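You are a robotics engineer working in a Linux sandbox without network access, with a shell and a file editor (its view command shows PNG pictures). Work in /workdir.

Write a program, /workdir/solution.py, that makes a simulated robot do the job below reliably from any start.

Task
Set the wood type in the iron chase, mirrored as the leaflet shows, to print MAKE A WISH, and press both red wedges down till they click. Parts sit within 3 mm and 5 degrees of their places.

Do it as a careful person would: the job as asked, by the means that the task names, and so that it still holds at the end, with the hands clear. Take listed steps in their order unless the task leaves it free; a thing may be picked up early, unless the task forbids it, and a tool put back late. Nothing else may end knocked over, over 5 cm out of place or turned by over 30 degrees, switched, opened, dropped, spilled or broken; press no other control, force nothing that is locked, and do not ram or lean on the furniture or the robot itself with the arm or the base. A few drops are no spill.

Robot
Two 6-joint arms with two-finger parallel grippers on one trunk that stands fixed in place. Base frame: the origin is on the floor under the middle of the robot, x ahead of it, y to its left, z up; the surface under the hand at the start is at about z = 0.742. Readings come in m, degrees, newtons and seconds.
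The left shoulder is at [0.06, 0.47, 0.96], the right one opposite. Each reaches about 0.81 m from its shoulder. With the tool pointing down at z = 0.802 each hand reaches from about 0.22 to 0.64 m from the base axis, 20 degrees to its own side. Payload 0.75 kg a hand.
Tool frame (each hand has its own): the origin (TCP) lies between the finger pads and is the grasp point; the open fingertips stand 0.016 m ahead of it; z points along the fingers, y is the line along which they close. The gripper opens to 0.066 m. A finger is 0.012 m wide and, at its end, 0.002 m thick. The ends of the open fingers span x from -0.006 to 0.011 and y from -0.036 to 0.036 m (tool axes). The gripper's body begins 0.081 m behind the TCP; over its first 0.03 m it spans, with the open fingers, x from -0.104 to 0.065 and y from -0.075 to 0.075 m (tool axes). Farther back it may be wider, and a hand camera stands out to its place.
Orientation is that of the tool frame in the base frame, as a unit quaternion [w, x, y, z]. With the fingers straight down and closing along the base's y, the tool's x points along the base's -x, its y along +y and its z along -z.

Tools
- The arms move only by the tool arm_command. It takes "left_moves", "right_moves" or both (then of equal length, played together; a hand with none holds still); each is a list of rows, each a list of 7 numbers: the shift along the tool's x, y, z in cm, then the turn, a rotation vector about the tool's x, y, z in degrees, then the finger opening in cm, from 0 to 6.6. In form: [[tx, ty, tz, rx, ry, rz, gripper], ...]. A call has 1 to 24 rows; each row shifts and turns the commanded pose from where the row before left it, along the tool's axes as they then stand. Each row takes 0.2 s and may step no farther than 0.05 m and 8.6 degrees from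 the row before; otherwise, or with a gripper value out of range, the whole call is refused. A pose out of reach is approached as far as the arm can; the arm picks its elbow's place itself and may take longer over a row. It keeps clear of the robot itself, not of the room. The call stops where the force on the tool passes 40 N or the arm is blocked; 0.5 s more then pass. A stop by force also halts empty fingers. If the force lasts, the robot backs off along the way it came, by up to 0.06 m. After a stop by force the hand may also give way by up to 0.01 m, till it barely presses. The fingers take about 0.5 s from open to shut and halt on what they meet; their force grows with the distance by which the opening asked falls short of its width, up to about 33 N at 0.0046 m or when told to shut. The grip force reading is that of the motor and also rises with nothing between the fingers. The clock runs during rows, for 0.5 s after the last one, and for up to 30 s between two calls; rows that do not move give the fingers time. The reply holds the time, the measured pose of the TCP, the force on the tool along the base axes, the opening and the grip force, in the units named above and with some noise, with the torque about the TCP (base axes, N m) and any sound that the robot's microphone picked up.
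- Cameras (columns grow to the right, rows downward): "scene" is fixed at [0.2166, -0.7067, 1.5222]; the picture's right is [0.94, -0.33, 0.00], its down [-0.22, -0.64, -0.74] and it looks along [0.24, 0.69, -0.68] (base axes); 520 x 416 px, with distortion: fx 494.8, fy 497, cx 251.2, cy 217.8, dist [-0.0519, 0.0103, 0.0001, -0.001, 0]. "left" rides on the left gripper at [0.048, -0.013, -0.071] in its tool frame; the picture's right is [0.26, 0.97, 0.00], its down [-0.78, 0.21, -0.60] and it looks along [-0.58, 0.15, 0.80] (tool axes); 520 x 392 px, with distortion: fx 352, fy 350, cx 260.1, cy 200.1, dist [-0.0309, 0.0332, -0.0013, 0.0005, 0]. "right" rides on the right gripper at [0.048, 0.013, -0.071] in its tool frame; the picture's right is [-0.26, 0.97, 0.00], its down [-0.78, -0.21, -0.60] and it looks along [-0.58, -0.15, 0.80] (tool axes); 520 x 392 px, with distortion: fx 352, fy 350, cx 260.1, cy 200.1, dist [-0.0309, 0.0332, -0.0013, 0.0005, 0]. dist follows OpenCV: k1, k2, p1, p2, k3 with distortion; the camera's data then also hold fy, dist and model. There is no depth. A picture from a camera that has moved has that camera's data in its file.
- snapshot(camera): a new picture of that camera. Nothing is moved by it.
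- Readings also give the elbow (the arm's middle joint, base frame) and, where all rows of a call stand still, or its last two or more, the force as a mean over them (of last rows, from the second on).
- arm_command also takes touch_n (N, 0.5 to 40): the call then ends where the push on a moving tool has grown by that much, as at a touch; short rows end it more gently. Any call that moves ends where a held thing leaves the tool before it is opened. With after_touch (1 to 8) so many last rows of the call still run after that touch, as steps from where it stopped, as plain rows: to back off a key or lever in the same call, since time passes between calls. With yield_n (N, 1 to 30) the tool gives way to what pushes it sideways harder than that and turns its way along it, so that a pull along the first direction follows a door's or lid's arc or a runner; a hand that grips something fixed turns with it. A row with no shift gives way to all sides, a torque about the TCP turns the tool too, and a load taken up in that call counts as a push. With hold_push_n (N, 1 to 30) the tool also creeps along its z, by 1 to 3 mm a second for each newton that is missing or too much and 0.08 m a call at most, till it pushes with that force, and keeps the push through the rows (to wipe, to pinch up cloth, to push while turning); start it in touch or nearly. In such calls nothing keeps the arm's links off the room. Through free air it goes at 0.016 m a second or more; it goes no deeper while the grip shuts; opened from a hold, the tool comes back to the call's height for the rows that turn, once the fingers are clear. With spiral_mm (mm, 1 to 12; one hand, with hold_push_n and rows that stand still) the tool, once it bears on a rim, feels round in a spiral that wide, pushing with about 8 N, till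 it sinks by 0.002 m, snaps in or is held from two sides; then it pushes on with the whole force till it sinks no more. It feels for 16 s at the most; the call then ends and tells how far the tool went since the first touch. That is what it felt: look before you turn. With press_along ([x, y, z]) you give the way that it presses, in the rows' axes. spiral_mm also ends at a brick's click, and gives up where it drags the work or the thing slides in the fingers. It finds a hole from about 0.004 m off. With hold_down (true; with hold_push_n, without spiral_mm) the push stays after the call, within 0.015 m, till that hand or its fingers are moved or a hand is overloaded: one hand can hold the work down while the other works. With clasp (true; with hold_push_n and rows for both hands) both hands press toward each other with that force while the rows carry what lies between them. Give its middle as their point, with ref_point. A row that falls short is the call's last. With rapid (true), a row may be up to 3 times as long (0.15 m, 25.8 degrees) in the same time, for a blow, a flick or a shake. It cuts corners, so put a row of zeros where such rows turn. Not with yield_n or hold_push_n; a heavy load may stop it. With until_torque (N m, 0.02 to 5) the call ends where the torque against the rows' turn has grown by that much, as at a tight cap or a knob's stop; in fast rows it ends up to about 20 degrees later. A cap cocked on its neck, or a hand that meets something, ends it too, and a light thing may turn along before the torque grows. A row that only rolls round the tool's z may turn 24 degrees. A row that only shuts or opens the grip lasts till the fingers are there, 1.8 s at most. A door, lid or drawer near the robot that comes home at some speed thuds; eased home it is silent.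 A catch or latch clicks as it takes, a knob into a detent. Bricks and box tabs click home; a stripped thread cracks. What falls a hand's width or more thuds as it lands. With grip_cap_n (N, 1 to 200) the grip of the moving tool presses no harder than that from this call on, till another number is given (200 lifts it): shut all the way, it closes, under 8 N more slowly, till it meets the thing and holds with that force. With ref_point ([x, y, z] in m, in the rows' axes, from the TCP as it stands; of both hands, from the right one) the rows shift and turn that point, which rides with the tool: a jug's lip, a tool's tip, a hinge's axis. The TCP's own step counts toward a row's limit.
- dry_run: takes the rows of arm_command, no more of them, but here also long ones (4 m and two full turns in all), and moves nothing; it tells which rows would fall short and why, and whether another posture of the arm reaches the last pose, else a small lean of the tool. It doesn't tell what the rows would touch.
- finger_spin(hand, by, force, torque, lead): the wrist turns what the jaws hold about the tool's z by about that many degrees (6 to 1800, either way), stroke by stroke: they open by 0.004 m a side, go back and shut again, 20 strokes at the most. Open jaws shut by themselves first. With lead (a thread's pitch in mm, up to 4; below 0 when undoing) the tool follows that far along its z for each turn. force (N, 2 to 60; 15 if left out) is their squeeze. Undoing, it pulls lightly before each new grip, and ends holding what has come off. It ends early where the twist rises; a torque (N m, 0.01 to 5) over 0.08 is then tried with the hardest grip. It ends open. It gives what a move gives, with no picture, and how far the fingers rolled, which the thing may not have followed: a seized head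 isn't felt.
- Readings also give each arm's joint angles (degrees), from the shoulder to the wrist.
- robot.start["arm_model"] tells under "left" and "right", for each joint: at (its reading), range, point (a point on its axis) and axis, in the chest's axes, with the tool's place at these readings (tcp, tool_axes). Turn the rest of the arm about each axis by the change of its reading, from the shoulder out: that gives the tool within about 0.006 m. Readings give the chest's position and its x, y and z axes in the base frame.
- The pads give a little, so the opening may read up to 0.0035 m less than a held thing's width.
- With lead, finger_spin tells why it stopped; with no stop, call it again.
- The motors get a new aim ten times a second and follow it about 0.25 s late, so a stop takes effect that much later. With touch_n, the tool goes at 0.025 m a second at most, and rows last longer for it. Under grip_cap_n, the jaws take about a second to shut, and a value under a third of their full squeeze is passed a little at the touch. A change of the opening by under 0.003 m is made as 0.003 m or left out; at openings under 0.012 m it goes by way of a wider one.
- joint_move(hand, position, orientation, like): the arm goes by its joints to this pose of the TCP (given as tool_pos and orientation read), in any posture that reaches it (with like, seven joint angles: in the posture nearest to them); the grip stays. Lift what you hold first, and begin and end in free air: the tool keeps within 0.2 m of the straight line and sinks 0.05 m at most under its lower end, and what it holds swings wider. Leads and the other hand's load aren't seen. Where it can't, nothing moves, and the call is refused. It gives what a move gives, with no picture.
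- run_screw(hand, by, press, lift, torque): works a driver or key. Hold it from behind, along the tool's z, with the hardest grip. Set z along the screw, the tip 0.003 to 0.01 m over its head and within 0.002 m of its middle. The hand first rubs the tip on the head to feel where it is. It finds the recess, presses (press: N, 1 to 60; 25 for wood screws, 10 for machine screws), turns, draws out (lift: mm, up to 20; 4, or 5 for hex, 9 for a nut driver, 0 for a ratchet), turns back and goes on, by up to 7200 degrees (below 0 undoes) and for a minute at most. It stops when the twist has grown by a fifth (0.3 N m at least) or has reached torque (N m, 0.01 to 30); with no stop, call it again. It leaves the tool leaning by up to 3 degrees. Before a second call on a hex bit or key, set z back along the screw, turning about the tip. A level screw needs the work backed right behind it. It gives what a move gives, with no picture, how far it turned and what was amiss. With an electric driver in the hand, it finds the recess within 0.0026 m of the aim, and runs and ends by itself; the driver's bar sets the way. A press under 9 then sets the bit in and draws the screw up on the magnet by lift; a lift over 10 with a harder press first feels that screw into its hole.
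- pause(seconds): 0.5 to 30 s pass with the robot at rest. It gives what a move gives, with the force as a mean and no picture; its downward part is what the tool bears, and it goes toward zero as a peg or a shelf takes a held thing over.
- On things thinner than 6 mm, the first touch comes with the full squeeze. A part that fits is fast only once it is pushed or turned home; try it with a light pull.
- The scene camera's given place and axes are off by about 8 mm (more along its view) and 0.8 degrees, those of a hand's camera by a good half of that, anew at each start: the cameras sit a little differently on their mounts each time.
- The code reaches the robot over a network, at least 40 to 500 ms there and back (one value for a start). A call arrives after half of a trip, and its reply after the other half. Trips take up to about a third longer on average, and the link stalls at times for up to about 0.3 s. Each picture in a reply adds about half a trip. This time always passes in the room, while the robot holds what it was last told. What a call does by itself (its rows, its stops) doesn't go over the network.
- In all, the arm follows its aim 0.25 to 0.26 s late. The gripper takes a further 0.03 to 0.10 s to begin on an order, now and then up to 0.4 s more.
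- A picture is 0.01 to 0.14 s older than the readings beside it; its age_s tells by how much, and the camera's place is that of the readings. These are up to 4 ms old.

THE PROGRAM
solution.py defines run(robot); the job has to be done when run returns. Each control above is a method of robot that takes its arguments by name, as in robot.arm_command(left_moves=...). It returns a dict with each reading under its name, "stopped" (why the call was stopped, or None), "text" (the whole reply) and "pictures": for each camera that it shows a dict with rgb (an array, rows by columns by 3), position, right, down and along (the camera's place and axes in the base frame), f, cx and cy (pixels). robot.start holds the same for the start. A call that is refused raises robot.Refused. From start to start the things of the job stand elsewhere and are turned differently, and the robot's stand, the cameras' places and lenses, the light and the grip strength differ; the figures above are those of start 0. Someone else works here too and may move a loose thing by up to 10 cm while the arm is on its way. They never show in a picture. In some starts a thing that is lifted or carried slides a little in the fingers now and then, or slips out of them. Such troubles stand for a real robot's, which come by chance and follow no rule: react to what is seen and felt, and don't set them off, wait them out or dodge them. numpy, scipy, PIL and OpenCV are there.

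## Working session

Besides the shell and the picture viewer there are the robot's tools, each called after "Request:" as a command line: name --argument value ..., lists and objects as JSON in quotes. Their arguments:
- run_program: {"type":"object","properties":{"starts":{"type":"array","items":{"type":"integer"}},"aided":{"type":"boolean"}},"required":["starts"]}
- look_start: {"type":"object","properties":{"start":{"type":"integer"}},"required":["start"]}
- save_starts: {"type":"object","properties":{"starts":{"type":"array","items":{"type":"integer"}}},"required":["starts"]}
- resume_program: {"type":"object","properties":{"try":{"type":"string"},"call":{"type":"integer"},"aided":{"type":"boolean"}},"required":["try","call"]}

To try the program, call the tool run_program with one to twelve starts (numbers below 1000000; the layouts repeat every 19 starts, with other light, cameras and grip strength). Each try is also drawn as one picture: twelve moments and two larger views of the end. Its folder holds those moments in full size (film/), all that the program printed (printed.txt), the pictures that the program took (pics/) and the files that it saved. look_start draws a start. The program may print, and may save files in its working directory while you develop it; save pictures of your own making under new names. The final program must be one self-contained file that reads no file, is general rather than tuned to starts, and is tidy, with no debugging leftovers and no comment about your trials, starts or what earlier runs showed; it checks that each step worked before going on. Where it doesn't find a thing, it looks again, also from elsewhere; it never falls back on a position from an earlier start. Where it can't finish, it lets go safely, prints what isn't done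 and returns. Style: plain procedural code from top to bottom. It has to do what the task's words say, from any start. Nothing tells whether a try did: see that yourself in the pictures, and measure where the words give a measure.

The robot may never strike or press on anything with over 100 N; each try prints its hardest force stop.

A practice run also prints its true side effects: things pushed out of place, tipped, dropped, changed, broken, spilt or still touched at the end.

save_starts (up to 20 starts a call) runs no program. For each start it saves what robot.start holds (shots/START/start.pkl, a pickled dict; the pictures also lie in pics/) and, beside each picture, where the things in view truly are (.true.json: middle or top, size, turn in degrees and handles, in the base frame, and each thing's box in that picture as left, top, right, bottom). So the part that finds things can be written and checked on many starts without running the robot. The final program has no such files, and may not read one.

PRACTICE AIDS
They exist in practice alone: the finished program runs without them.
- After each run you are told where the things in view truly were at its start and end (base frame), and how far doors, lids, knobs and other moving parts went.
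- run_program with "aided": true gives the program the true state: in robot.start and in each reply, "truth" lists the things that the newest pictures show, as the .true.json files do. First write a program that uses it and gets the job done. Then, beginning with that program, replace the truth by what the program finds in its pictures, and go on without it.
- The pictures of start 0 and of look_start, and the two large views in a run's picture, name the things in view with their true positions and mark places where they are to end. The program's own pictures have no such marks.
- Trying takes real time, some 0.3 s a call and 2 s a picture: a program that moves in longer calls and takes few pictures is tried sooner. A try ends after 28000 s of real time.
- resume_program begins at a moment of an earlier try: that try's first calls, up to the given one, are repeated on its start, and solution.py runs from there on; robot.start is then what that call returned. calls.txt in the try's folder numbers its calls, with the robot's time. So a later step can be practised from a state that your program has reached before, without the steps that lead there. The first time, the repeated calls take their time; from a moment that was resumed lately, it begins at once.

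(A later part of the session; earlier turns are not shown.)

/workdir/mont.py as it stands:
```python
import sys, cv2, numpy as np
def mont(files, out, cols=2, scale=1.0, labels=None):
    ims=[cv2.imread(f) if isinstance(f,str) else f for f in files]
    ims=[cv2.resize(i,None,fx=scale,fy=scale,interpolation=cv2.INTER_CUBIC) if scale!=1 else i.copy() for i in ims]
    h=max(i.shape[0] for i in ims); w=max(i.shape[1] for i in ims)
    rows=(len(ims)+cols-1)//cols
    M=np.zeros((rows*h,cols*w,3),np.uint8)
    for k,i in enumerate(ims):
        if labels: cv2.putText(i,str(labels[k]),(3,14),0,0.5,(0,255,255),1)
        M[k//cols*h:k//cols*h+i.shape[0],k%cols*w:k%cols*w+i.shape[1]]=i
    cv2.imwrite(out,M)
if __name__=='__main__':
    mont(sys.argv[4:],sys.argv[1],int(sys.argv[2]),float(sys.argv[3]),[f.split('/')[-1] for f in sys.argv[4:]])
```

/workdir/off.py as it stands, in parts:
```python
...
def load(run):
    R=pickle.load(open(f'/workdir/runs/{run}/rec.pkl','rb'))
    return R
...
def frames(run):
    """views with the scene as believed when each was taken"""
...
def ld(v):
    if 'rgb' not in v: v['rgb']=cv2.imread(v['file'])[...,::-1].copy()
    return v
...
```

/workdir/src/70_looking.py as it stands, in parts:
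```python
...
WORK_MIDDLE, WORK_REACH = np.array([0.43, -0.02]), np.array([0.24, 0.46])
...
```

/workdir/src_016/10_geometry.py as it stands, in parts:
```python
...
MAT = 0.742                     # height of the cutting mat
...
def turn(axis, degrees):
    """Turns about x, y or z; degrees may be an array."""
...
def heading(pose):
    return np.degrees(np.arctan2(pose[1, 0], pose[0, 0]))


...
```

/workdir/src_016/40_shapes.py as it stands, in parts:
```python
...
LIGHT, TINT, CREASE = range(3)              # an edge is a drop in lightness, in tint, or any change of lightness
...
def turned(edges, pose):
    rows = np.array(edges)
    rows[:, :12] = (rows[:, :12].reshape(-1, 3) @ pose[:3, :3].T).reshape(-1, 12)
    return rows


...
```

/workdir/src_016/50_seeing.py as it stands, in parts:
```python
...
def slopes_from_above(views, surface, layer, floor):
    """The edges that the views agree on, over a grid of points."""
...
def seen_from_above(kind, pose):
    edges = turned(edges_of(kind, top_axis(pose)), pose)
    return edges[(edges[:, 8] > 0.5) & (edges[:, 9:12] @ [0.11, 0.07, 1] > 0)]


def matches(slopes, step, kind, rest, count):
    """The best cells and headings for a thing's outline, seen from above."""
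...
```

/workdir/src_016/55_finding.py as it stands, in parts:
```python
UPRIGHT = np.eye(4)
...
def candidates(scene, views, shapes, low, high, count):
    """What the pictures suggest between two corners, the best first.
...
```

```bash
cd /workdir && cat src/30_camera.py src/50_seeing.py
```

```text
# ---------------------------------------------------------------- pictures

def project(view, points):
    """Pixels of points that are given in the camera's axes."""
    depth = np.maximum(points[..., 2], 0.005)
    x, y = points[..., 0] / depth, points[..., 1] / depth
    k1, k2, p1, p2, k3 = view['dist']
    r = np.minimum(x * x + y * y, 1.5)
    radial = 1 + r * (k1 + r * (k2 + r * k3))
    return np.stack([view['f'] * (x * radial + 2 * p1 * x * y + p2 * (r + 2 * x * x)) + view['cx'],
                     view['fy'] * (y * radial + p1 * (r + 2 * y * y) + 2 * p2 * x * y) + view['cy']], -1)


def pixels_of(view, points):
    return project(view, apply(inverse(view['pose']), points))


def rays(view, pixels):
    lens = np.array([[view['f'], 0, view['cx']], [0, view['fy'], view['cy']], [0, 0, 1]])
    flat = cv2.undistortPoints(np.array(pixels, float).reshape(-1, 1, 2), lens, np.array(view['dist'], float))
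    return np.c_[flat.reshape(-1, 2), np.ones(len(flat))]


def on_level(camera, directions, height):
    along = directions @ camera[:3, :3].T
    return camera[:3, 3] + along * ((height - camera[2, 3]) / np.minimum(along[:, 2], -1e-3))[:, None]


def place_view(arm, view):
    view['tool'] = tool_at(arm, view['q'])
    view['pose'] = view['tool'] @ arm['mount']


def look(arm):
    """A new picture from the arm's camera, with the camera's true pose."""
    view = dict(arm['robot'].snapshot(camera=arm['side'])['pictures'][arm['side']])
    view.update(q=arm['q'], width=arm['width'], side=arm['side'])
    keep('view', {k: x for k, x in view.items() if k != 'rgb'})
    place_view(arm, view)
    return view


# ---------------------------------------------------------------- calibration on the mat's grid

GRID, FINE_GRID = 0.05, 0.01


def grid_pixels(view):
    """Points on the thin bright lines of the green mat: pixels, normals and strengths."""
    smooth = cv2.medianBlur(view['rgb'], 9).astype(np.float32)
    green = (smooth[..., 1] > 1.17 * smooth[..., 0]) & (smooth[..., 1] > smooth[..., 2]) & (smooth[..., 1] > 40)
    green = cv2.erode(green.astype(np.uint8), np.ones((9, 9)), borderValue=0) > 0
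    bright = cv2.GaussianBlur(np.log(view['rgb'].sum(2, dtype=np.float32) + 20), (0, 0), 1.3)
    gy, gx = np.gradient(bright)
    gxy, gxx = np.gradient(gx)
    gyy = np.gradient(gy, axis=0)
    mean, split = (gxx + gyy) / 2, np.hypot((gxx - gyy) / 2, gxy)
    across = 0.5 * np.arctan2(2 * gxy, gxx - gyy) + np.pi / 2
    nx, ny, strength = np.cos(across), np.sin(across), split - mean
    step = (gx * nx + gy * ny) / np.maximum(strength, 1e-9)
    ridge = (green & (strength > 0.003) & (mean + split > -0.3 * strength)
             & (np.maximum(np.abs(step * nx), np.abs(step * ny)) < 0.55))
    rows, columns = np.nonzero(ridge)
    normals = np.c_[nx[ridge], ny[ridge]]
    return np.c_[columns, rows] + step[ridge, None] * normals, normals, strength[ridge]


def least_squares(residuals, size, weigh, rounds):
    """Reweighted Gauss-Newton from zero: the solution, its residuals, weights and Jacobian."""
    x = np.zeros(size)
    for _ in range(rounds):
        r = residuals(x)
        jacobian = np.stack([(residuals(x + 1e-6 * e) - r) / 1e-6 for e in np.eye(size)], 1)
        w = weigh(r)
        x = x - np.linalg.lstsq(jacobian * np.sqrt(w)[:, None], r * np.sqrt(w), rcond=None)[0]
    return x, residuals(x), w, jacobian


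def pose_on_grid(view):
    """The camera's pose that the grid shows (up to whole squares) and its covariance, or None."""
    pixels, normals, strength = grid_pixels(view)
    if len(pixels) < 500:
        return None
    camera = view['pose']
    ray, ray_along, ray_across = (rays(view, pixels + d) for d in (0, normals[:, ::-1] * [-1, 1], normals))
    spots = on_level(camera, ray, MAT)
    course = np.abs(on_level(camera, ray_along, MAT) - spots)
    keep = (course[:, :2].min(1) < 0.27 * course.max(1)) & (np.linalg.norm(spots - camera[:3, 3], axis=1) < 0.5)
    keep &= np.arange(len(keep)) % (keep.sum() // 4000 + 1) == 0
    ray, ray_along, ray_across, strength = ray[keep], ray_along[keep], ray_across[keep], strength[keep]
    axis = np.argmin(course[keep, :2], 1)
    if min((axis == 0).sum(), (axis == 1).sum()) < 150:
        return None
    every = np.arange(len(axis))

    def coordinate(pose, directions=ray):
        return on_level(pose, directions, MAT)[every, axis]

    planes = np.cross(ray, ray_along)
    planes /= np.linalg.norm(planes, axis=1)[:, None]
    spin = least_squares(lambda v: (planes @ nudge(camera, np.r_[0, 0, 0, v])[:3, :3].T)[every, 1 - axis],
                         3, lambda r: strength / (1 + (r / 0.03) ** 2), 10)[0]
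    camera = nudge(camera, np.r_[0, 0, 0, spin])
    heights = np.arange(-25, 26) * MM
    phases = np.array([[(strength ** 2 * np.exp(2j * np.pi * coordinate(lifted(camera, h)) / GRID))[axis == a].sum()
                        for a in (0, 1)] for h in heights])
    best = np.argmax(np.abs(phases).sum(1))
    camera = shift(*(-np.angle(phases[best]) * GRID / (2 * np.pi)), heights[best]) @ camera
    for period, slack, power in ((GRID, 6, 2), (GRID, 3, 2), (GRID, 1.5, 2), (FINE_GRID, 1, 1), (FINE_GRID, 0.5, 1)):
        lines = np.round(coordinate(camera) / period) * period
        pixel = np.abs(coordinate(camera, ray_across) - coordinate(camera)) + 1e-5
        v, r, w, jacobian = least_squares(lambda v: (coordinate(nudge(camera, v)) - lines) / pixel, 6,
                                          lambda r: strength ** power / (1 + (r / slack) ** 2) ** 2, 6)
        camera = nudge(camera, v)
        if abs(camera[2, 3] - view['pose'][2, 3]) > 0.03 or apart(camera, view['pose'])[1] > 12:
            return None
    if np.average(np.abs(r) < 0.7, weights=strength) < 0.7:
        return None
    camera[:2, 3] -= np.round((camera[:2, 3] - view['pose'][:2, 3]) / GRID) * GRID
    information = jacobian.T @ (jacobian * w[:, None]) / w.sum() * len(r) / 10
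    return camera, np.linalg.inv(information) + np.diag(spread(0.2 * MM, 0.04) ** 2)


CALIBRATION_SPREAD = np.r_[np.radians([1.5, 1.5, 1.5, 3.5, 3.5, 3.5]), 0.03, 0.03, 0.006,
                           np.radians([0.4, 0.4]), spread(0.005, 0.6)]


def set_calibration(arm, x):
    arm['offsets'] = np.degrees(x[:6])
    arm['base'] = shift(*arm['shoulder']) @ twist(np.r_[x[6:11], 0]) @ shift(*-arm['shoulder'])
    arm['mount'] = twist(x[11:]) @ arm['given mount']


def calibrate(arm):
    """Fits the joints' zeros, the arm's foot and the camera's seat to poses seen on the grid."""
    sightings = arm['sightings']

    def residuals(x):
        set_calibration(arm, x)
        errors = [weight @ change(tool_at(arm, q) @ arm['mount'], seen) for q, seen, weight in sightings]
        return np.concatenate(errors + [x / CALIBRATION_SPREAD])

    def weigh(r):
        misfit = (r[:6 * len(sightings)].reshape(-1, 6) ** 2).mean(1)
        return np.r_[np.repeat(1 / (1 + misfit / max(4, 3 * np.median(misfit))), 6), np.ones(len(CALIBRATION_SPREAD))]

    set_calibration(arm, least_squares(residuals, len(CALIBRATION_SPREAD), weigh, 6)[0])




# ---------------------------------------------------------------- finding things

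def layers_of(view):
    """Lightness and tint (green below zero, red above); not a number where the fingers hide the room."""
    if 'layers' not in view:
        r, g, b = cv2.split(cv2.GaussianBlur(view['rgb'].astype(np.float32), (0, 0), 0.7))
        layers = cv2.merge([np.log(r + g + 50), (2 * r - 3.5 * g + 1.3 * b) / (r + g + b + 60)])
        hidden = np.zeros(r.shape, np.uint8)
        for sign in (-1, 1):
            root = [(x, sign * (view['width'] / 2 + y), z) for x in (-0.015, 0.01, 0.034)
                    for y in (0, 0.015, 0.03) for z in (-0.038, -0.05, -0.065)]
            for piece in (finger_points(view['width'], sign, (0, 0.02, 0.04, 0.056)), np.array(root)):
                pixels = np.clip(pixels_of(view, apply(view['tool'], piece)), -3000, 3000)
                cv2.fillConvexPoly(hidden, cv2.convexHull(pixels.astype(np.int32)), 1)
        layers[cv2.dilate(hidden, np.ones((7, 7))) > 0] = np.nan
        view['layers'] = layers
    return view['layers']


def past(view, kind, pose):
    """The picture without what this thing hides."""
    layers = layers_of(view).copy()
    pixels = pixels_of(view, corners(kind, pose, 2.5 * MM)).astype(np.int32)
    cv2.fillConvexPoly(layers, cv2.convexHull(pixels), (np.nan, np.nan))
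    return dict(view, layers=layers)


def sample(image, pixels):
    return cv2.remap(image, pixels.astype(np.float32), None, cv2.INTER_LINEAR, borderValue=(np.nan,) * 4)


def slopes_from_above(views, surface, layer, floor):
    """The edges that the views agree on, over a grid of points."""
    total, weight = np.zeros(surface.shape[:2] + (2,)), 0.15
    for view in views:
        local = apply(inverse(view['pose']), surface)
        flat = np.maximum(sample(layers_of(view), project(view, local))[..., layer], floor)
        flat = cv2.GaussianBlur(flat, (3, 3), 0.7)
        slope = np.stack(np.gradient(flat)[::-1], -1)
        slope /= np.linalg.norm(slope, axis=-1, keepdims=True) + 0.04
        steep = (view['pose'][2, 3] - surface[..., 2:]) / np.linalg.norm(local, axis=-1, keepdims=True)
        seen = np.isfinite(slope.sum(-1, keepdims=True)) * (local[..., 2:] > 0.02) * np.clip(steep, 0, 1) ** 2
        total, weight = total + np.nan_to_num(slope) * seen, weight + seen
    return (total / weight).astype(np.float32)


def seen_from_above(kind, pose):
    edges = turned(edges_of(kind, top_axis(pose)), pose)
    return edges[(edges[:, 8] > 0.5) & (edges[:, 9:12] @ [0.11, 0.07, 1] > 0)]


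def matches(slopes, step, kind, rest, count):
    """The best cells and headings for a thing's outline, seen from above."""
    edges = seen_from_above(kind, rest)
    edges = edges[edges[:, 12] == edges[0, 12]]
    half = int(np.hypot(edges[:, 0], edges[:, 1]).max() / step) + 2
    best, angles = np.zeros(slopes.shape[:2], np.float32), np.zeros(slopes.shape[:2])
    padded = cv2.copyMakeBorder(slopes, half, half, half, half, cv2.BORDER_CONSTANT)
    span = 360 if kind in ('M', 'A', 'K', 'E', 'star', 'W', '!') and rest[2, 2] > 0.5 else 180
    for angle in np.arange(0, span, 90 / max(half, 17)):
        rows = turned(edges, turn('z', angle))
        template = np.zeros((2 * half + 1, 2 * half + 1, 2), np.float32)
        columns, lines = np.round(rows[:, :2].T / step).astype(int) + half
        np.add.at(template, (lines, columns), -rows[:, 3:5] / len(rows))
        score = cv2.matchTemplate(padded, template, cv2.TM_CCORR)
        angles[score > best] = angle
        best = np.maximum(best, score)
    peaks = np.argwhere((best == cv2.dilate(best, np.ones((half, half)))) & (best > 0.12))
    peaks = sorted(peaks, key=lambda p: -best[tuple(p)])[:count]
    return [(tuple(p), angles[tuple(p)]) for p in peaks]


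ACROSS = np.arange(-12, 12.1, 0.5)          # pixels


def edge_contrast(view, edges, pose):
    """The edges in sight, their pixels and normals, how the layer drops across them and the tint beside."""
    toward = apply(inverse(pose), view['pose'][None, :3, 3]) - edges[:, :3]
    toward /= np.linalg.norm(toward, axis=1)[:, None]
    edges = edges[((edges[:, 6:9] * toward).sum(1) > 0.05) & ((edges[:, 9:12] * toward).sum(1) > 0)]
    pixels, ahead, aside = (pixels_of(view, apply(pose, edges[:, :3] + d * 1e-4))
                            for d in (0, np.cross(edges[:, 3:6], edges[:, 6:9]), edges[:, 3:6]))
    normals = (ahead - pixels)[:, ::-1] * [-1, 1]
    normals *= (np.sign((normals * (aside - pixels)).sum(1)) / (np.linalg.norm(normals, axis=1) + 1e-12))[:, None]
    profiles = np.zeros((0, len(ACROSS), 2))
    if len(edges):
        profiles = sample(layers_of(view), pixels[:, None] + normals[:, None] * ACROSS[:, None])
    drop = -2 * np.gradient(profiles[np.arange(len(edges)), :, (edges[:, 12] == TINT) * 1], axis=1)
    drop = np.where(edges[:, 12:] == CREASE, np.abs(drop), drop)
    seen = np.isfinite(drop[:, np.abs(ACROSS) <= 2].sum(1))
    tint = profiles[:, np.searchsorted(ACROSS, -1.5), TINT]
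    return edges[seen], pixels[seen], normals[seen], np.nan_to_num(drop[seen]), tint[seen]


def plainness(views, kind, pose):
    """The share of a block's upper face that is bare wood, evenly lit or in a soft shadow."""
    up = np.array(top_axis(pose))
    ticks = np.stack(np.meshgrid(*[np.linspace(-0.33, 0.33, 5)] * 3), -1).reshape(-1, 3)
    points = apply(pose, np.unique(np.where(up != 0, up / 2, ticks), axis=0) * SIZES[kind])
    marks = []
    for view in views:
        layers = sample(layers_of(view), pixels_of(view, points)[None])[0]
        shown = np.isfinite(layers[:, LIGHT])
        if shown.sum() > 10:
            light, tint = layers[shown].T
            plane = np.c_[points[shown, :2] - pose[:2, 3], np.ones(len(light))]
            light = light - plane @ np.linalg.lstsq(plane, light, rcond=None)[0]
            marks.append(np.mean((light > np.percentile(light, 85) - 0.15) & (np.abs(tint + 0.08) < 0.22)))
    return np.mean(marks) if marks else 0.0


def lettering(views, kind, pose):
    """For a block on its side: how clearly its letter shows where this pose has it."""
    edges = letter_edges(kind)
    drops = [edge_contrast(view, edges, pose)[3][:, np.abs(ACROSS) <= 1].mean(1) for view in views]
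    return sum(np.clip(drop / 0.04, -1, 1).sum() for drop in drops) / (sum(map(len, drops)) + len(edges) / 4)


def support(views, kind, pose):
    """How well the pictures bear out a pose on all its sides (0 to 1), and how many outlines' worth they show."""
    edges = edges_of(kind, top_axis(pose))
    low, high = (0.12, 3) if 'wedge' in kind else (-0.3, 0.17) if kind in WIDTHS else (-3, 3)
    sums, counts = np.zeros(6), np.zeros(6)
    for view in views:
        seen, _, _, drop, tint = edge_contrast(view, edges, pose)
        marks = np.clip(drop[:, np.abs(ACROSS) <= 0.5].mean(1), 0, None) * (tint > low) * (tint < high)
        marks /= drop[:, np.abs(ACROSS) <= 3].max(1, initial=0) + 0.02
        side = np.argmax(np.c_[seen[:, 3:6], -seen[:, 3:6]], 1)
        sums, counts = sums + np.bincount(side, marks, 6), counts + np.bincount(side, minlength=6)
    whole = len(seen_from_above(kind, pose))
    mean = sums.sum() / max(counts.sum(), 0.6 * whole)
    worst = ((sums + 3 * mean) / (counts + 3)).min()
    bare = kind in WIDTHS and (kind == 'spacer' or pose[2, 2] < 0.7)
    return (0.7 * mean + 0.3 * worst) * (plainness(views, kind, pose) if bare else 1.0), counts.sum() / whole


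def fit(views, kind, pose, freedom, windows=(4, 4, 3, 2, 1.5, 1.5)):
    """Moves a thing's edges onto those in the pictures. The columns of freedom are its likely nudges."""
    edges, x = edges_of(kind, top_axis(pose)), np.zeros(freedom.shape[1])
    for window in windows:
        now = nudge(pose, freedom @ x)
        nearby = np.array([nudge(pose, freedom @ (x + 1e-3 * e)) for e in np.eye(len(x))])
        system, wanted = [np.eye(len(x))], [-x]
        for view in views:
            seen, pixels, normals, drop, _ = edge_contrast(view, edges, now)
            pull = np.clip(drop, 0, None) ** 2 * np.exp(-0.5 * (ACROSS / window) ** 2)
            offset = pull @ ACROSS / (pull.sum(1) + 1e-9)
            strength = np.sqrt(pull.max(1, initial=0))
            weight = strength / (strength + 0.03) / np.sqrt(1 + (2 * offset / window) ** 2)
            motion = ((pixels_of(view, apply(nearby, seen[:, :3])) - pixels) * normals).sum(-1) / 1e-3
            system.append(motion.T * weight[:, None])
            wanted.append(offset * weight)
        x = x + np.linalg.lstsq(np.concatenate(system), np.concatenate(wanted), rcond=None)[0]
    return nudge(pose, freedom @ x)


def best_fit(views, kind, guesses, freedom):
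    """The pose that the pictures bear out best, with its support and coverage. The first guess is favoured."""
    best = guesses[0], *support(views, kind, guesses[0])
    for guess in guesses:
        for windows in ((3, 2, 1.5, 1.5), (9, 7, 5, 3, 2, 1.5, 1.5)):
            pose = fit(views, kind, guess, freedom, windows)
            score, coverage = support(views, kind, pose)
            if score > best[1] + (0 if guess is guesses[0] else 0.08):
                best = pose, score, coverage
        if best[1] > 0.6:
            break
    return best


def on_ground(shift_mm, turn_degrees, rise_mm=0.0, tilt_degrees=0.0):
    return np.diag(np.r_[np.array([shift_mm, shift_mm, rise_mm]) * MM,
                         np.radians([tilt_degrees, tilt_degrees, turn_degrees])])
```

```bash
cd /workdir && cat > t30.py <<'EOF'
import pickle,sys,numpy as np
np.set_printoptions(precision=2,suppress=True,linewidth=170)
r=pickle.load(open(f'runs/{sys.argv[1]}/rec.pkl','rb'))
for i in range(int(sys.argv[2]),int(sys.argv[3])):
    n,k,rep=r['calls'][i]
    print(i+1,n,np.array(k.get('left_moves',[[0]]))[:3].tolist() if False else np.round(np.array(k.get('left_moves',[[0]])),2)[:2].tolist(),len(k.get('left_moves',[])),rep.get('left_tool_pos'),rep.get('left_force'),[l for l in rep['text'].split('\n') if 'heard' in l], rep.get('t'))
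EOF
python3 t30.py 019_start116 522 533; python3 t30.py 019_start118 636 645; grep -c "heard: snap" runs/01[4-7]*/log.txt | tr '\n' ' '; grep -h "heard" runs/01*/log.txt | sed 's/^\[[0-9]*\]//' | sort | uniq -c
```

```text
523 arm_command [[0.29, -0.38, 0.52, 0.64, 0.39, 0.11, 0.4], [-0.08, -0.0, 0.39, -0.04, -0.19, 0.11, 0.4]] 4 [0.4463, 0.3553, 0.7936] [0.4, -0.2, 3.3] [] 905.6
524 arm_command [[0.05, -0.16, 0.25, 0.39, 0.12, 0.0, 0.4], [0.0, 0.0, 0.0, 0.0, 0.0, 0.0, 0.4]] 4 [0.4462, 0.3552, 0.7932] [-0.5, 0.9, 7.4] [] 907.0
525 arm_command [[0.05, -0.16, 0.25, 0.39, 0.12, 0.0, 0.4], [0.0, 0.0, 0.0, 0.0, 0.0, 0.0, 0.4]] 4 [0.4461, 0.3554, 0.7931] [0.9, 0.4, 11.4] [] 908.4
526 arm_command [[0.05, -0.16, 0.25, 0.39, 0.12, 0.0, 0.4], [0.0, 0.0, 0.0, 0.0, 0.0, 0.0, 0.4]] 4 [0.4465, 0.3554, 0.7927] [-1.1, 0.7, 15.3] [] 909.8
527 arm_command [[0.05, -0.16, 0.25, 0.39, 0.12, 0.0, 0.4], [0.0, 0.0, 0.0, 0.0, 0.0, 0.0, 0.4]] 4 [0.4465, 0.3554, 0.7926] [2.4, -0.2, 17.2] [] 911.2
528 arm_command [[0.05, -0.16, 0.25, 0.39, 0.12, 0.0, 0.4], [0.0, 0.0, 0.0, 0.0, 0.0, 0.0, 0.4]] 4 [0.4467, 0.3556, 0.7924] [-1.9, 1.7, 20.0] [] 912.6
529 arm_command [[0.05, -0.16, 0.25, 0.39, 0.12, 0.0, 0.4], [0.0, 0.0, 0.0, 0.0, 0.0, 0.0, 0.4]] 4 [0.4467, 0.3557, 0.7916] [1.1, 0.5, 23.2] ['heard: snap'] 914.0
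530 arm_command [[-0.27, 1.36, -2.0, -3.26, -0.88, 0.04, 0.4]] 1 [0.4465, 0.3558, 0.792] [-5.0, 1.8, -1.2] ['heard: pop'] 914.8
531 arm_command [[-0.08, 0.3, -1.19, -0.58, -0.09, 0.1, 0.4], [0.01, 0.02, -1.18, -0.02, 0.0, -0.01, 0.4]] 5 [0.4458, 0.356, 0.828] [0.0, 0.1, -6.2] ['heard: snap'] 916.4
532 arm_command [[0.0, 0.0, 0.0, 0.0, 0.0, 0.0, 6.6], [0.0, 0.0, 0.0, 0.0, 0.0, 0.0, 6.6]] 2 [0.4461, 0.3565, 0.8281] [0.5, 0.0, 0.1] [] 918.6
533 arm_command [[-0.23, -0.14, 0.16, 0.58, 0.69, -4.01, 6.6], [-0.57, 0.05, -0.39, 0.02, 0.16, -7.84, 6.6]] 24 [0.4655, 0.2273, 0.9127] [-9.8, 6.0, -1.2] [] 924.0
637 arm_command [[0.07, -0.44, 0.45, 0.7, 0.36, 0.31, 0.4], [-0.01, -0.03, 0.28, -0.02, -0.14, -0.45, 0.4]] 5 [0.497, 0.353, 0.7969] [1.9, 0.2, 4.3] [] 1038.7
638 arm_command [[0.07, -0.2, 0.31, 0.46, 0.11, -0.04, 0.4], [0.0, 0.0, 0.0, 0.0, 0.0, 0.0, 0.4]] 4 [0.4959, 0.353, 0.7948] [-0.3, 0.2, 5.0] [] 1040.0
639 arm_command [[0.07, -0.2, 0.31, 0.46, 0.11, -0.04, 0.4], [0.0, 0.0, 0.0, 0.0, 0.0, 0.0, 0.4]] 4 [0.4959, 0.3529, 0.7947] [-0.6, 0.6, 9.1] [] 1041.4
640 arm_command [[0.07, -0.2, 0.31, 0.46, 0.11, -0.04, 0.4], [0.0, 0.0, 0.0, 0.0, 0.0, 0.0, 0.4]] 4 [0.496, 0.3529, 0.7944] [3.1, 0.4, 13.6] [] 1042.8
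641 arm_command [[0.07, -0.2, 0.31, 0.46, 0.11, -0.04, 0.4], [0.0, 0.0, 0.0, 0.0, 0.0, 0.0, 0.4]] 4 [0.4961, 0.3536, 0.7936] [0.2, 0.2, 16.8] ['heard: snap'] 1044.2
642 arm_command [[-0.34, 1.13, -1.7, -2.63, -0.39, 0.42, 0.4]] 1 [0.4966, 0.3536, 0.7953] [-6.6, 1.2, 1.0] ['heard: pop'] 1045.0
643 arm_command [[-0.22, 0.47, -1.41, -0.76, -0.05, 0.13, 0.4], [-0.12, 0.06, -1.18, 0.01, -0.1, 0.12, 0.4]] 5 [0.4962, 0.3532, 0.8294] [1.3, -0.5, -6.3] ['heard: snap'] 1046.6
644 arm_command [[0.0, 0.0, 0.0, 0.0, 0.0, 0.0, 6.6], [0.0, 0.0, 0.0, 0.0, 0.0, 0.0, 6.6]] 2 [0.4971, 0.354, 0.831] [4.9, -1.7, -4.1] [] 1048.0
645 arm_command [[-0.28, -0.12, 0.34, 0.78, 0.4, -3.61, 6.6], [-0.72, 0.16, -0.85, -0.52, -0.18, -7.69, 6.6]] 24 [0.5029, 0.2227, 0.91] [-11.1, 6.7, -1.8] [] 1053.4
runs/014_start2/log.txt:2 runs/014_start3/log.txt:2 runs/014_start30/log.txt:0 runs/014_start4/log.txt:2 runs/014_start5/log.txt:2 runs/014_start6/log.txt:2 runs/015_start12/log.txt:0 runs/015_start13/log.txt:2 runs/015_start30/log.txt:2 runs/015_start7/log.txt:2 runs/015_start8/log.txt:2 runs/015_start9/log.txt:2 runs/016_start100/log.txt:2 runs/016_start101/log.txt:2 runs/016_start102/log.txt:2 runs/016_start103/log.txt:2 runs/016_start104/log.txt:2 runs/016_start105/log.txt:2 runs/016_start106/log.txt:2 runs/016_start107/log.txt:2 runs/016_start108/log.txt:2 runs/016_start109/log.txt:2 runs/016_start110/log.txt:2 runs/016_start111/log.txt:2 runs/017_start107/log.txt:2 runs/017_start109/log.txt:2 runs/017_start110/log.txt:2 runs/017_start17/log.txt:2       2     >> arm_command None ['heard: pop']
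      2     >> arm_command None ['heard: snap', 'stops so far: 1, the hardest at 40 N']
    101     >> arm_command None ['heard: snap']
```

```bash
cd /workdir && diff -r src_016 src | head -220
```

```text
diff -r src_016/20_arms.py src/20_arms.py
84c84
<            'sightings': [], 'avoid': [], 'drift': np.zeros(3),
---
>            'sightings': [], 'tours': 0, 'avoid': [], 'drift': np.zeros(3),
139c139
< def play(arm, rows):
---
> def play_rows(arm, rows):
160c160
<     play(arm, rows + [np.zeros(6)] * still)
---
>     play_rows(arm, rows + [np.zeros(6)] * still)
211a212
>         arm['avoid'].append(goal)
230c231
<     play(arm, [np.zeros(6)] * 2)
---
>     play_rows(arm, [np.zeros(6)] * 2)
diff -r src_016/30_camera.py src/30_camera.py
87,88c87,88
<     run = np.abs(on_level(camera, ray_along, MAT) - spots)
<     keep = (run[:, :2].min(1) < 0.27 * run.max(1)) & (np.linalg.norm(spots - camera[:3, 3], axis=1) < 0.5)
---
>     course = np.abs(on_level(camera, ray_along, MAT) - spots)
>     keep = (course[:, :2].min(1) < 0.27 * course.max(1)) & (np.linalg.norm(spots - camera[:3, 3], axis=1) < 0.5)
91c91
<     axis = np.argmin(run[keep, :2], 1)
---
>     axis = np.argmin(course[keep, :2], 1)
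diff -r src_016/60_planning.py src/60_planning.py
122a123,128
> def count_like(poses, others, distance):
>     """For each pose, how many of the others lie within this distance and about 20 degrees of it."""
>     return sum((np.linalg.norm(poses[..., :3, 3] - other[:3, 3], axis=-1) < distance)
>                & (np.einsum('...ij,ij', poses[..., :3, :3], other[:3, :3]) > 2.85) for other in others)
> 
> 
139,142c145
<     for failed in arm['avoid']:
<         costs += 2 * ((np.linalg.norm(poses[..., :3, 3] - failed[:3, 3], axis=-1) < 0.07)
<                       & (np.einsum('...ij,ij', poses[..., :3, :3], failed[:3, :3]) > 2.85))
<     return costs, openings
---
>     return costs + 2 * count_like(poses, arm['avoid'], 0.07), openings
186c189,190
<     unsteady = 0.5 * (np.abs(places[:, 2, 2]) < 0.9) + distances(places, start)
---
>     stopover = 0.5 * (np.abs(places[:, 2, 2]) < 0.9) + distances(places, start)
>     stopover += 3 * count_like(places, [stop @ twin for stop in scene['stops'] for twin in twins(kind)], 0.03)
189c193
<         onward = moving[1:] + (remaining + unsteady)[1:, None]
---
>         onward = moving[1:] + (remaining + stopover)[1:, None]
diff -r src_016/70_looking.py src/70_looking.py
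48c48
<     """Pictures of the arm's whole side; on the first tour they also calibrate it."""
---
>     """Pictures of the arm's whole side, from other places than last time. Before the work they calibrate it."""
51c51,52
<     views = []
---
>     views, aside = [], (0, 1, -1)[arm['tours'] % 3] * np.array([0, 0.03, 0, 0, 0, np.radians(15)])
>     arm['tours'] += 1
53c54,55
<         go(scene, arm, as_read(arm, hand_pose(*stop)))
---
>         pose = as_read(arm, hand_pose(*stop))
>         go(scene, arm, nudge(pose, aside) if margin(arm, nudge(pose, aside)) > 0 else pose)
65c67,68
<     found = candidates({}, views, [(kind, UPRIGHT, 0)], WORK_MIDDLE - WORK_REACH - 0.1, WORK_MIDDLE + WORK_REACH + 0.1, 2)
---
>     reach = WORK_REACH + 0.1
>     found = candidates({}, views, [(kind, UPRIGHT, 0)], WORK_MIDDLE - reach, WORK_MIDDLE + reach, 2)
74a78,80
>     for arm in (left, right):
>         arm['sightings'].clear()
>         set_calibration(arm, np.zeros_like(CALIBRATION_SPREAD))
88a95,103
> 
> 
> def get_bearings(scene):
>     for _ in range(3):
>         try:
>             return survey(scene)
>         except Trouble as trouble:
>             print('While looking around:', trouble)
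>     raise Trouble('the work place could not be made out')
diff -r src_016/80_handling.py src/80_handling.py
31,35c31
<     before = part['pose']
< 
<     def grasp():
<         return as_gripped(part['pose'], *step['slack']) @ step['grasp']
< 
---
>     place, planned = part['pose'][:3, 3], as_gripped(part['pose'], *step['slack']) @ step['grasp']
38c34
<     viewpoint = lifted(grasp() @ shift(0, 0, -0.04), 0.012)
---
>     viewpoint = lifted(planned @ shift(0, 0, -0.04), 0.012)
40c36
<     recognise(scene, [look(arm)], before[:3, 3], 0.065)
---
>     recognise(scene, [look(arm)], place, 0.065)
43c39
<             search_near(scene, before[:3, 3])
---
>             search_near(scene, place)
45,46c41,44
<     goal = grasp()
<     if margin(arm, goal) < -2 or room_under(height_map(scene, without=part), goal, step['opening']) < 0:
---
>     goal = as_gripped(part['pose'], *step['slack']) @ step['grasp']
>     unmoved = (np.array(apart(planned, goal)) < (2 * MM, 2)).all()
>     room = room_under(height_map(scene, without=part), planned if unmoved else goal, step['opening'])
>     if margin(arm, goal) < -2 or room < 0:
69c67,68
<     freedom = np.r_[np.array([0.5 if kind in WIDTHS else 0.15, 0.5, 1]) * MM, np.radians([0.5, 0.5 * (kind in GLYPHS), 1])]
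---
>     freedom = np.r_[np.array([0.5 if kind in WIDTHS else 0.15, 0.5, 1]) * MM,
>                     np.radians([0.5, 0.5 * (kind in GLYPHS), 1])]
228a228
>     scene['stops'].clear()
256a257
>                 scene['stops'].append(step['to'])
258a260
>             print('Trying again, as', trouble)
290a293
>             print('While pressing a wedge:', trouble)
diff -r src_016/90_main.py src/90_main.py
18c18
<              'loose': [], 'set': [], 'gaps': dict.fromkeys(ROWS, 0.0)}
---
>              'loose': [], 'set': [], 'stops': [], 'gaps': dict.fromkeys(ROWS, 0.0)}
21c21
<         survey(scene)
---
>         get_bearings(scene)
```

```bash
cd /workdir && cat t29.py; echo ------; cat t28.py; echo ------; cat off.py; grep -n "tray \[" runs/017*/log.txt runs/019*/log.txt
```

```text
from t13 import *
A=frames('019_start118');ims=[]
reach=WORK_REACH+0.1;lo,hi=WORK_MIDDLE-reach,WORK_MIDDLE+reach
for F in ([ld(v) for v in A if 443<v['n']<=496],[ld(v) for v in A if 443<v['n']<=496 and v['side']=='right'],[ld(v) for v in A if 497<v['n']<=548]):
    x,y=np.meshgrid(*(np.arange(a,b,0.004) for a,b in zip(lo,hi)))
    S=slopes_from_above(F,np.stack([x,y,0*x+MAT+0.016],-1),TINT,-9)
    ims.append(cv2.resize(np.dstack([S[...,0]*200+128,S[...,1]*200+128,0*x+128]).clip(0,255).astype(np.uint8),None,fx=2.5,fy=2.5))
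    print([(round(x[c],3),round(y[c],3),round(a)) for c,a in matches(S,0.004,'tray',UPRIGHT,4)],[round(c['support'],2) for c in candidates({},F,[('tray',UPRIGHT,0)],lo,hi,2)])
mont(ims,'v/a.png',3)
------
from t13 import *
A=frames('019_start118');F=[ld(v) for v in A if 443<v['n']<=496];sc=F[-1]['scene']
print([(p['kind'],(p['pose'][:3,3]*1000).round()) for p in F[0]['scene']['loose']])
print(len(F),support(F,'tray',sc['tray']),sc['tray'][:3,3])
reach=WORK_REACH+0.1
for c in candidates({}, F, [('tray', UPRIGHT, 0)], WORK_MIDDLE - reach, WORK_MIDDLE + reach, 4): print(c['support'],c['pose'][:3,3],heading(c['pose']))
sc=F[0]['scene']
print(best_step(dict(sc,stops=[]),'wedge',slot_pose(sc,13)))
------
# offline helpers
import pickle,glob,sys,time,os
for _f in sorted(glob.glob('/workdir/src/*.py')): exec(compile(open(_f).read(),_f,'exec'))
from mont import mont
np.set_printoptions(precision=2,suppress=True,linewidth=170)
def note(*a): print(*a)
def keep(*a): pass
def bgr(a): return np.ascontiguousarray(a[...,::-1])
def rgb_of(run,n,c,R=None):
    R=R or load(run)
    if n==0: return cv2.imread(f'/workdir/runs/{run}/pics/000_{c}.png')[...,::-1].copy()
    fs=sorted([f for f in glob.glob(f'/workdir/runs/{run}/pics/*.png') if not os.path.basename(f).startswith('000_')],key=lambda f:int(os.path.basename(f).split('_')[0]))
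    k=sum(len(x[2].get('pictures',{})) for x in R['calls'][:n-1])
    assert fs[k].endswith(c+'.png'),(fs[k],c)
    return cv2.imread(fs[k])[...,::-1].copy()
def load(run):
    R=pickle.load(open(f'/workdir/runs/{run}/rec.pkl','rb'))
    return R
def views(run,tag='view'):
    R=load(run);out=[]
    for n,t,v in R['notes']:
        if t==tag:
            v=dict(v);v['n']=n;v['rgb']=rgb_of(run,n,v['side'],R);out.append(v)
    return out
class Fake: pass
def arms_of(R):
    r=Fake();r.start=R['start'];return {s:make_arm(r,s) for s in('left','right')}
def aims_of(R):
    A=arms_of(R);out=[]
    for n,(name,k,r) in enumerate(R['calls'],1):
        if name!='arm_command': continue
        for s,a in A.items():
            if s+'_moves' in k:
                qs=[]
                for w in k[s+'_moves']:
                    a['aim']=a['aim']@twist(np.r_[np.array(w[:3])/100,np.radians(w[3:6])]);qs.append(backward(a,a['aim']))
                q=backward(a,read_pose(r,s));out.append((n,s,np.array(qs),a['q'],q,r));a['q']=q
    return out
def posed(run,verbose=False):
    """views with poses from calibration on all grid views; cached"""
    f=f'/workdir/runs/{run}/posed.pkl'
    if os.path.exists(f) and not verbose: return pickle.load(open(f,'rb'))
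    R=load(run);A=arms_of(R);V=views(run)
    for s,a in A.items():
        S=[]
        if s=='right': a['base']=shift(*change(shift(*A['left']['shoulder']),A['left']['base']@shift(*A['left']['shoulder']))[:3]*[1,1,0])
        for v in V:
            if v['side']!=s: continue
            place_view(a,v);o=pose_on_grid(v);v['grid']=o
            if o is None:
                if verbose: print(s,v['n'],'nogrid')
                continue
            d=change(v['pose'],o[0]);a['sightings'].append((v['q'],o[0],np.linalg.inv(np.linalg.cholesky(o[1]))))
            calibrate(a);r=np.zeros(1)
            if verbose: print(s,v['n'],d[:3]*1000,np.degrees(d[3:]),np.sqrt(np.diag(o[1]))[:3]*1000,r[-1].round(1))
        for v in V:
            if v['side']==s: place_view(a,v)
        if verbose: print(s,'base',(apply(a['base'],a['shoulder'][None])[0]-a['shoulder'])*1000,a['offsets'])
        a.pop('robot')
    out=(V,A,R['start'].get('truth'))
    pickle.dump(out,open(f,'wb'));return out
def rect(v,pose,w,h,res):
    """picture of plane z=0 of pose; x right, y up"""
    X,Y=np.meshgrid(np.arange(-w/2,w/2,res)+res/2,-(np.arange(-h/2,h/2,res)+res/2))
    P=apply(pose,np.c_[X.ravel(),Y.ravel(),0*X.ravel()])
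    u=pixels_of(v,P).astype(np.float32).reshape(*X.shape,2)
    return cv2.remap(v['rgb'],u[...,0],u[...,1],cv2.INTER_CUBIC)
def draw(v,items,scale=2,im=None):
    im=cv2.resize(bgr(v['rgb']),None,fx=scale,fy=scale,interpolation=cv2.INTER_CUBIC) if im is None else im
    for kind,pose in items:
        p=edge_contrast(v,edges_of(kind,top_axis(pose)),pose)[1]
        for u in p: cv2.circle(im,tuple(np.round(((u+0.5)*scale-0.5)*16).astype(int)),8,(255,255,0),-1,cv2.LINE_AA,4)
    return im
def crop(v,kind,pose,size=110,scale=3):
    c=pixels_of(v,pose[None,:3,3])[0]
    return cv2.getRectSubPix(draw(v,[(kind,pose)],scale),(size*scale,size*scale),tuple(c*scale))
KIND={'blank spacer block':'spacer','star block':'star','exclamation mark block':'!','red wedge':'wedge','iron chase':'chase','type tray':'tray'}
def kind_of(n): return KIND.get(n) or (n.split()[1].upper() if n.startswith('letter') else None)
def frames(run):
    """views with the scene as believed when each was taken"""
    R=load(run);out=[];N=R['notes']
    fs=sorted([f for f in glob.glob(f'/workdir/runs/{run}/pics/*.png') if not os.path.basename(f).startswith('000_')],key=lambda f:int(os.path.basename(f).split('_')[0]))
    k=0
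    for i,(n,t,v) in enumerate(N):
        if t=='view':
            v=dict(v);v['n']=n;v['file']=fs[k];k+=1;v['scene']=N[i+1][2];v['truth']=R['calls'][n-1][2].get('truth');place_view(v['scene']['arms'][v['side']],v)
            v['notes']=[(a,b) for m,a,b in N if m==n and a not in('view','scene')];out.append(v)
    return out
def ld(v):
    if 'rgb' not in v: v['rgb']=cv2.imread(v['file'])[...,::-1].copy()
    return v
def sheet(run,ns,out='v/a.png',cols=3,scale=1):
    F=[ld(v) for v in frames(run) if (ns(v) if callable(ns) else v['n'] in ns)];ims=[]
    for v in F:
        sc=v['scene'];items=[(p['kind'],p['pose']) for p in sc['loose']+sc['set']]+[x for t,x in v['notes'] if t in('held','slot')]+[(k,sc[k]) for k in('chase',) if k in sc]
        ims.append(draw(v,items,scale))
    mont(ims,out,cols,labels=[v['n'] for v in F]);return F
runs/017_start107/log.txt:1:[54] tray [0.52, 0.14]
runs/017_start107/log.txt:3:[106] tray [0.66, 0.16]
runs/017_start107/log.txt:5:[158] tray [0.59, 0.36]
runs/017_start107/log.txt:51:[259] tray [0.66, 0.19]
runs/017_start107/log.txt:260:[575] tray [0.67, 0.17]
runs/017_start109/log.txt:1:[54] tray [0.5, 0.4]
runs/017_start109/log.txt:3:[106] tray [0.5, 0.35]
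runs/017_start109/log.txt:5:[158] tray [0.55, 0.37]
runs/017_start109/log.txt:48:[260] tray [0.56, 0.27]
runs/017_start109/log.txt:282:[617] tray [0.57, 0.2]
runs/017_start110/log.txt:1:[54] tray [0.58, 0.36]
runs/017_start110/log.txt:3:[106] tray [0.65, 0.38]
runs/017_start110/log.txt:5:[158] tray [0.51, 0.32]
runs/017_start110/log.txt:61:[274] tray [0.63, 0.2]
runs/017_start110/log.txt:304:[647] tray [0.7, 0.19]
runs/017_start17/log.txt:1:[54] tray [0.54, 0.11]
runs/017_start17/log.txt:3:[106] tray [0.5, 0.13]
runs/017_start17/log.txt:5:[158] tray [0.52, 0.38]
runs/017_start17/log.txt:53:[264] tray [0.6, 0.21]
runs/017_start17/log.txt:286:[603] tray [0.62, 0.19]
runs/019_start116/log.txt:1:[54] tray [0.56, 0.35]
runs/019_start118/log.txt:1:[54] tray [0.58, 0.29]
runs/019_start118/log.txt:295:[496] tray [0.2, 0.14]
runs/019_start118/log.txt:298:[548] tray [0.54, 0.16]
```

```bash
cd /workdir && cat > t31.py <<'EOF'
from t13 import *
A=frames('019_start118')
reach=WORK_REACH+0.1;lo,hi=WORK_MIDDLE-reach,WORK_MIDDLE+reach
F=[ld(v) for v in A if 443<v['n']<=496];sc=F[-1]['scene']
print('known',sc['tray'][:3,3],heading(sc['tray']))
x,y=np.meshgrid(*(np.arange(a,b,0.004) for a,b in zip(lo,hi)))
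S=slopes_from_above(F,np.stack([x,y,0*x+MAT+0.016],-1),TINT,-9)
print([(round(x[c],3),round(y[c],3),round(a,1)) for c,a in matches(S,0.004,'tray',UPRIGHT,4)])
edges=seen_from_above('tray',UPRIGHT);edges=edges[edges[:,12]==edges[0,12]];step=0.004
half=int(np.hypot(edges[:,0],edges[:,1]).max()/step)+2
print(len(edges),half, np.unique(edges[:,3:6].round(2),axis=0,return_counts=True))
padded=cv2.copyMakeBorder(S,half,half,half,half,cv2.BORDER_CONSTANT)
for angle in np.arange(0,180,90/half):
    rows=turned(edges,turn('z',angle));T=np.zeros((2*half+1,2*half+1,2),np.float32)
    c,l=np.round(rows[:,:2].T/step).astype(int)+half
    np.add.at(T,(l,c),-rows[:,3:5]/len(rows))
    s=cv2.matchTemplate(padded,T,cv2.TM_CCORR);k=np.unravel_index(s.argmax(),s.shape)
    if s.max()>0.2: print(round(angle,1),round(float(s.max()),2),round(x[k],3),round(y[k],3))
for c in candidates({}, F, [('tray', UPRIGHT, 0)], lo,hi, 4): print(c['support'],c['pose'][:3,3],heading(c['pose']))
EOF
python3 t31.py
```

```text
known [0.49 0.02 0.75] 89.99076521809063
[(np.float64(0.43), np.float64(0.08), np.float64(178.2)), (np.float64(0.614), np.float64(0.324), np.float64(0.0)), (np.float64(0.406), np.float64(0.316), np.float64(178.2)), (np.float64(0.182), np.float64(0.22), np.float64(90.0))]
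128 50 (array([[-1.,  0.,  0.],
       [ 0., -1.,  0.]]), array([59, 69]))
0.0 0.51 0.55 -0.048
1.8 0.44 0.55 -0.036
3.6 0.41 0.55 -0.036
5.4 0.34 0.614 0.336
7.2 0.28 0.614 0.34
9.0 0.25 0.618 0.344
10.8 0.23 0.622 0.344
12.6 0.21 0.626 0.348
64.8 0.2 0.502 0.012
66.6 0.21 0.498 0.008
68.4 0.21 0.49 0.008
70.2 0.22 0.486 0.008
72.0 0.23 0.482 0.008
73.8 0.24 0.478 0.008
75.6 0.25 0.47 0.008
77.4 0.26 0.466 0.012
79.2 0.25 0.466 0.016
81.0 0.27 0.502 0.012
82.8 0.33 0.498 0.012
84.6 0.38 0.49 0.012
86.4 0.46 0.49 0.012
88.2 0.56 0.49 0.016
90.0 0.58 0.49 0.016
91.8 0.54 0.49 0.02
93.6 0.4 0.49 0.02
95.4 0.35 0.458 0.38
97.2 0.3 0.454 0.38
99.0 0.25 0.458 0.38
100.8 0.22 0.47 0.24
162.0 0.21 0.394 0.344
163.8 0.22 0.394 0.34
165.6 0.23 0.394 0.332
167.4 0.26 0.398 0.332
169.2 0.29 0.402 0.328
171.0 0.29 0.398 0.324
172.8 0.33 0.434 0.088
174.6 0.42 0.43 0.084
176.4 0.52 0.43 0.084
178.2 0.58 0.43 0.08
0.3498877184601707 [0.18 0.22 0.75] 89.93274503449464
0.20425521312939132 [0.43 0.08 0.75] 179.73114065174934
0.19291131751295088 [0.41 0.31 0.75] 179.49382882593272
0.1355554908730649 [0.62 0.33 0.75] 0.11311060448480123
```

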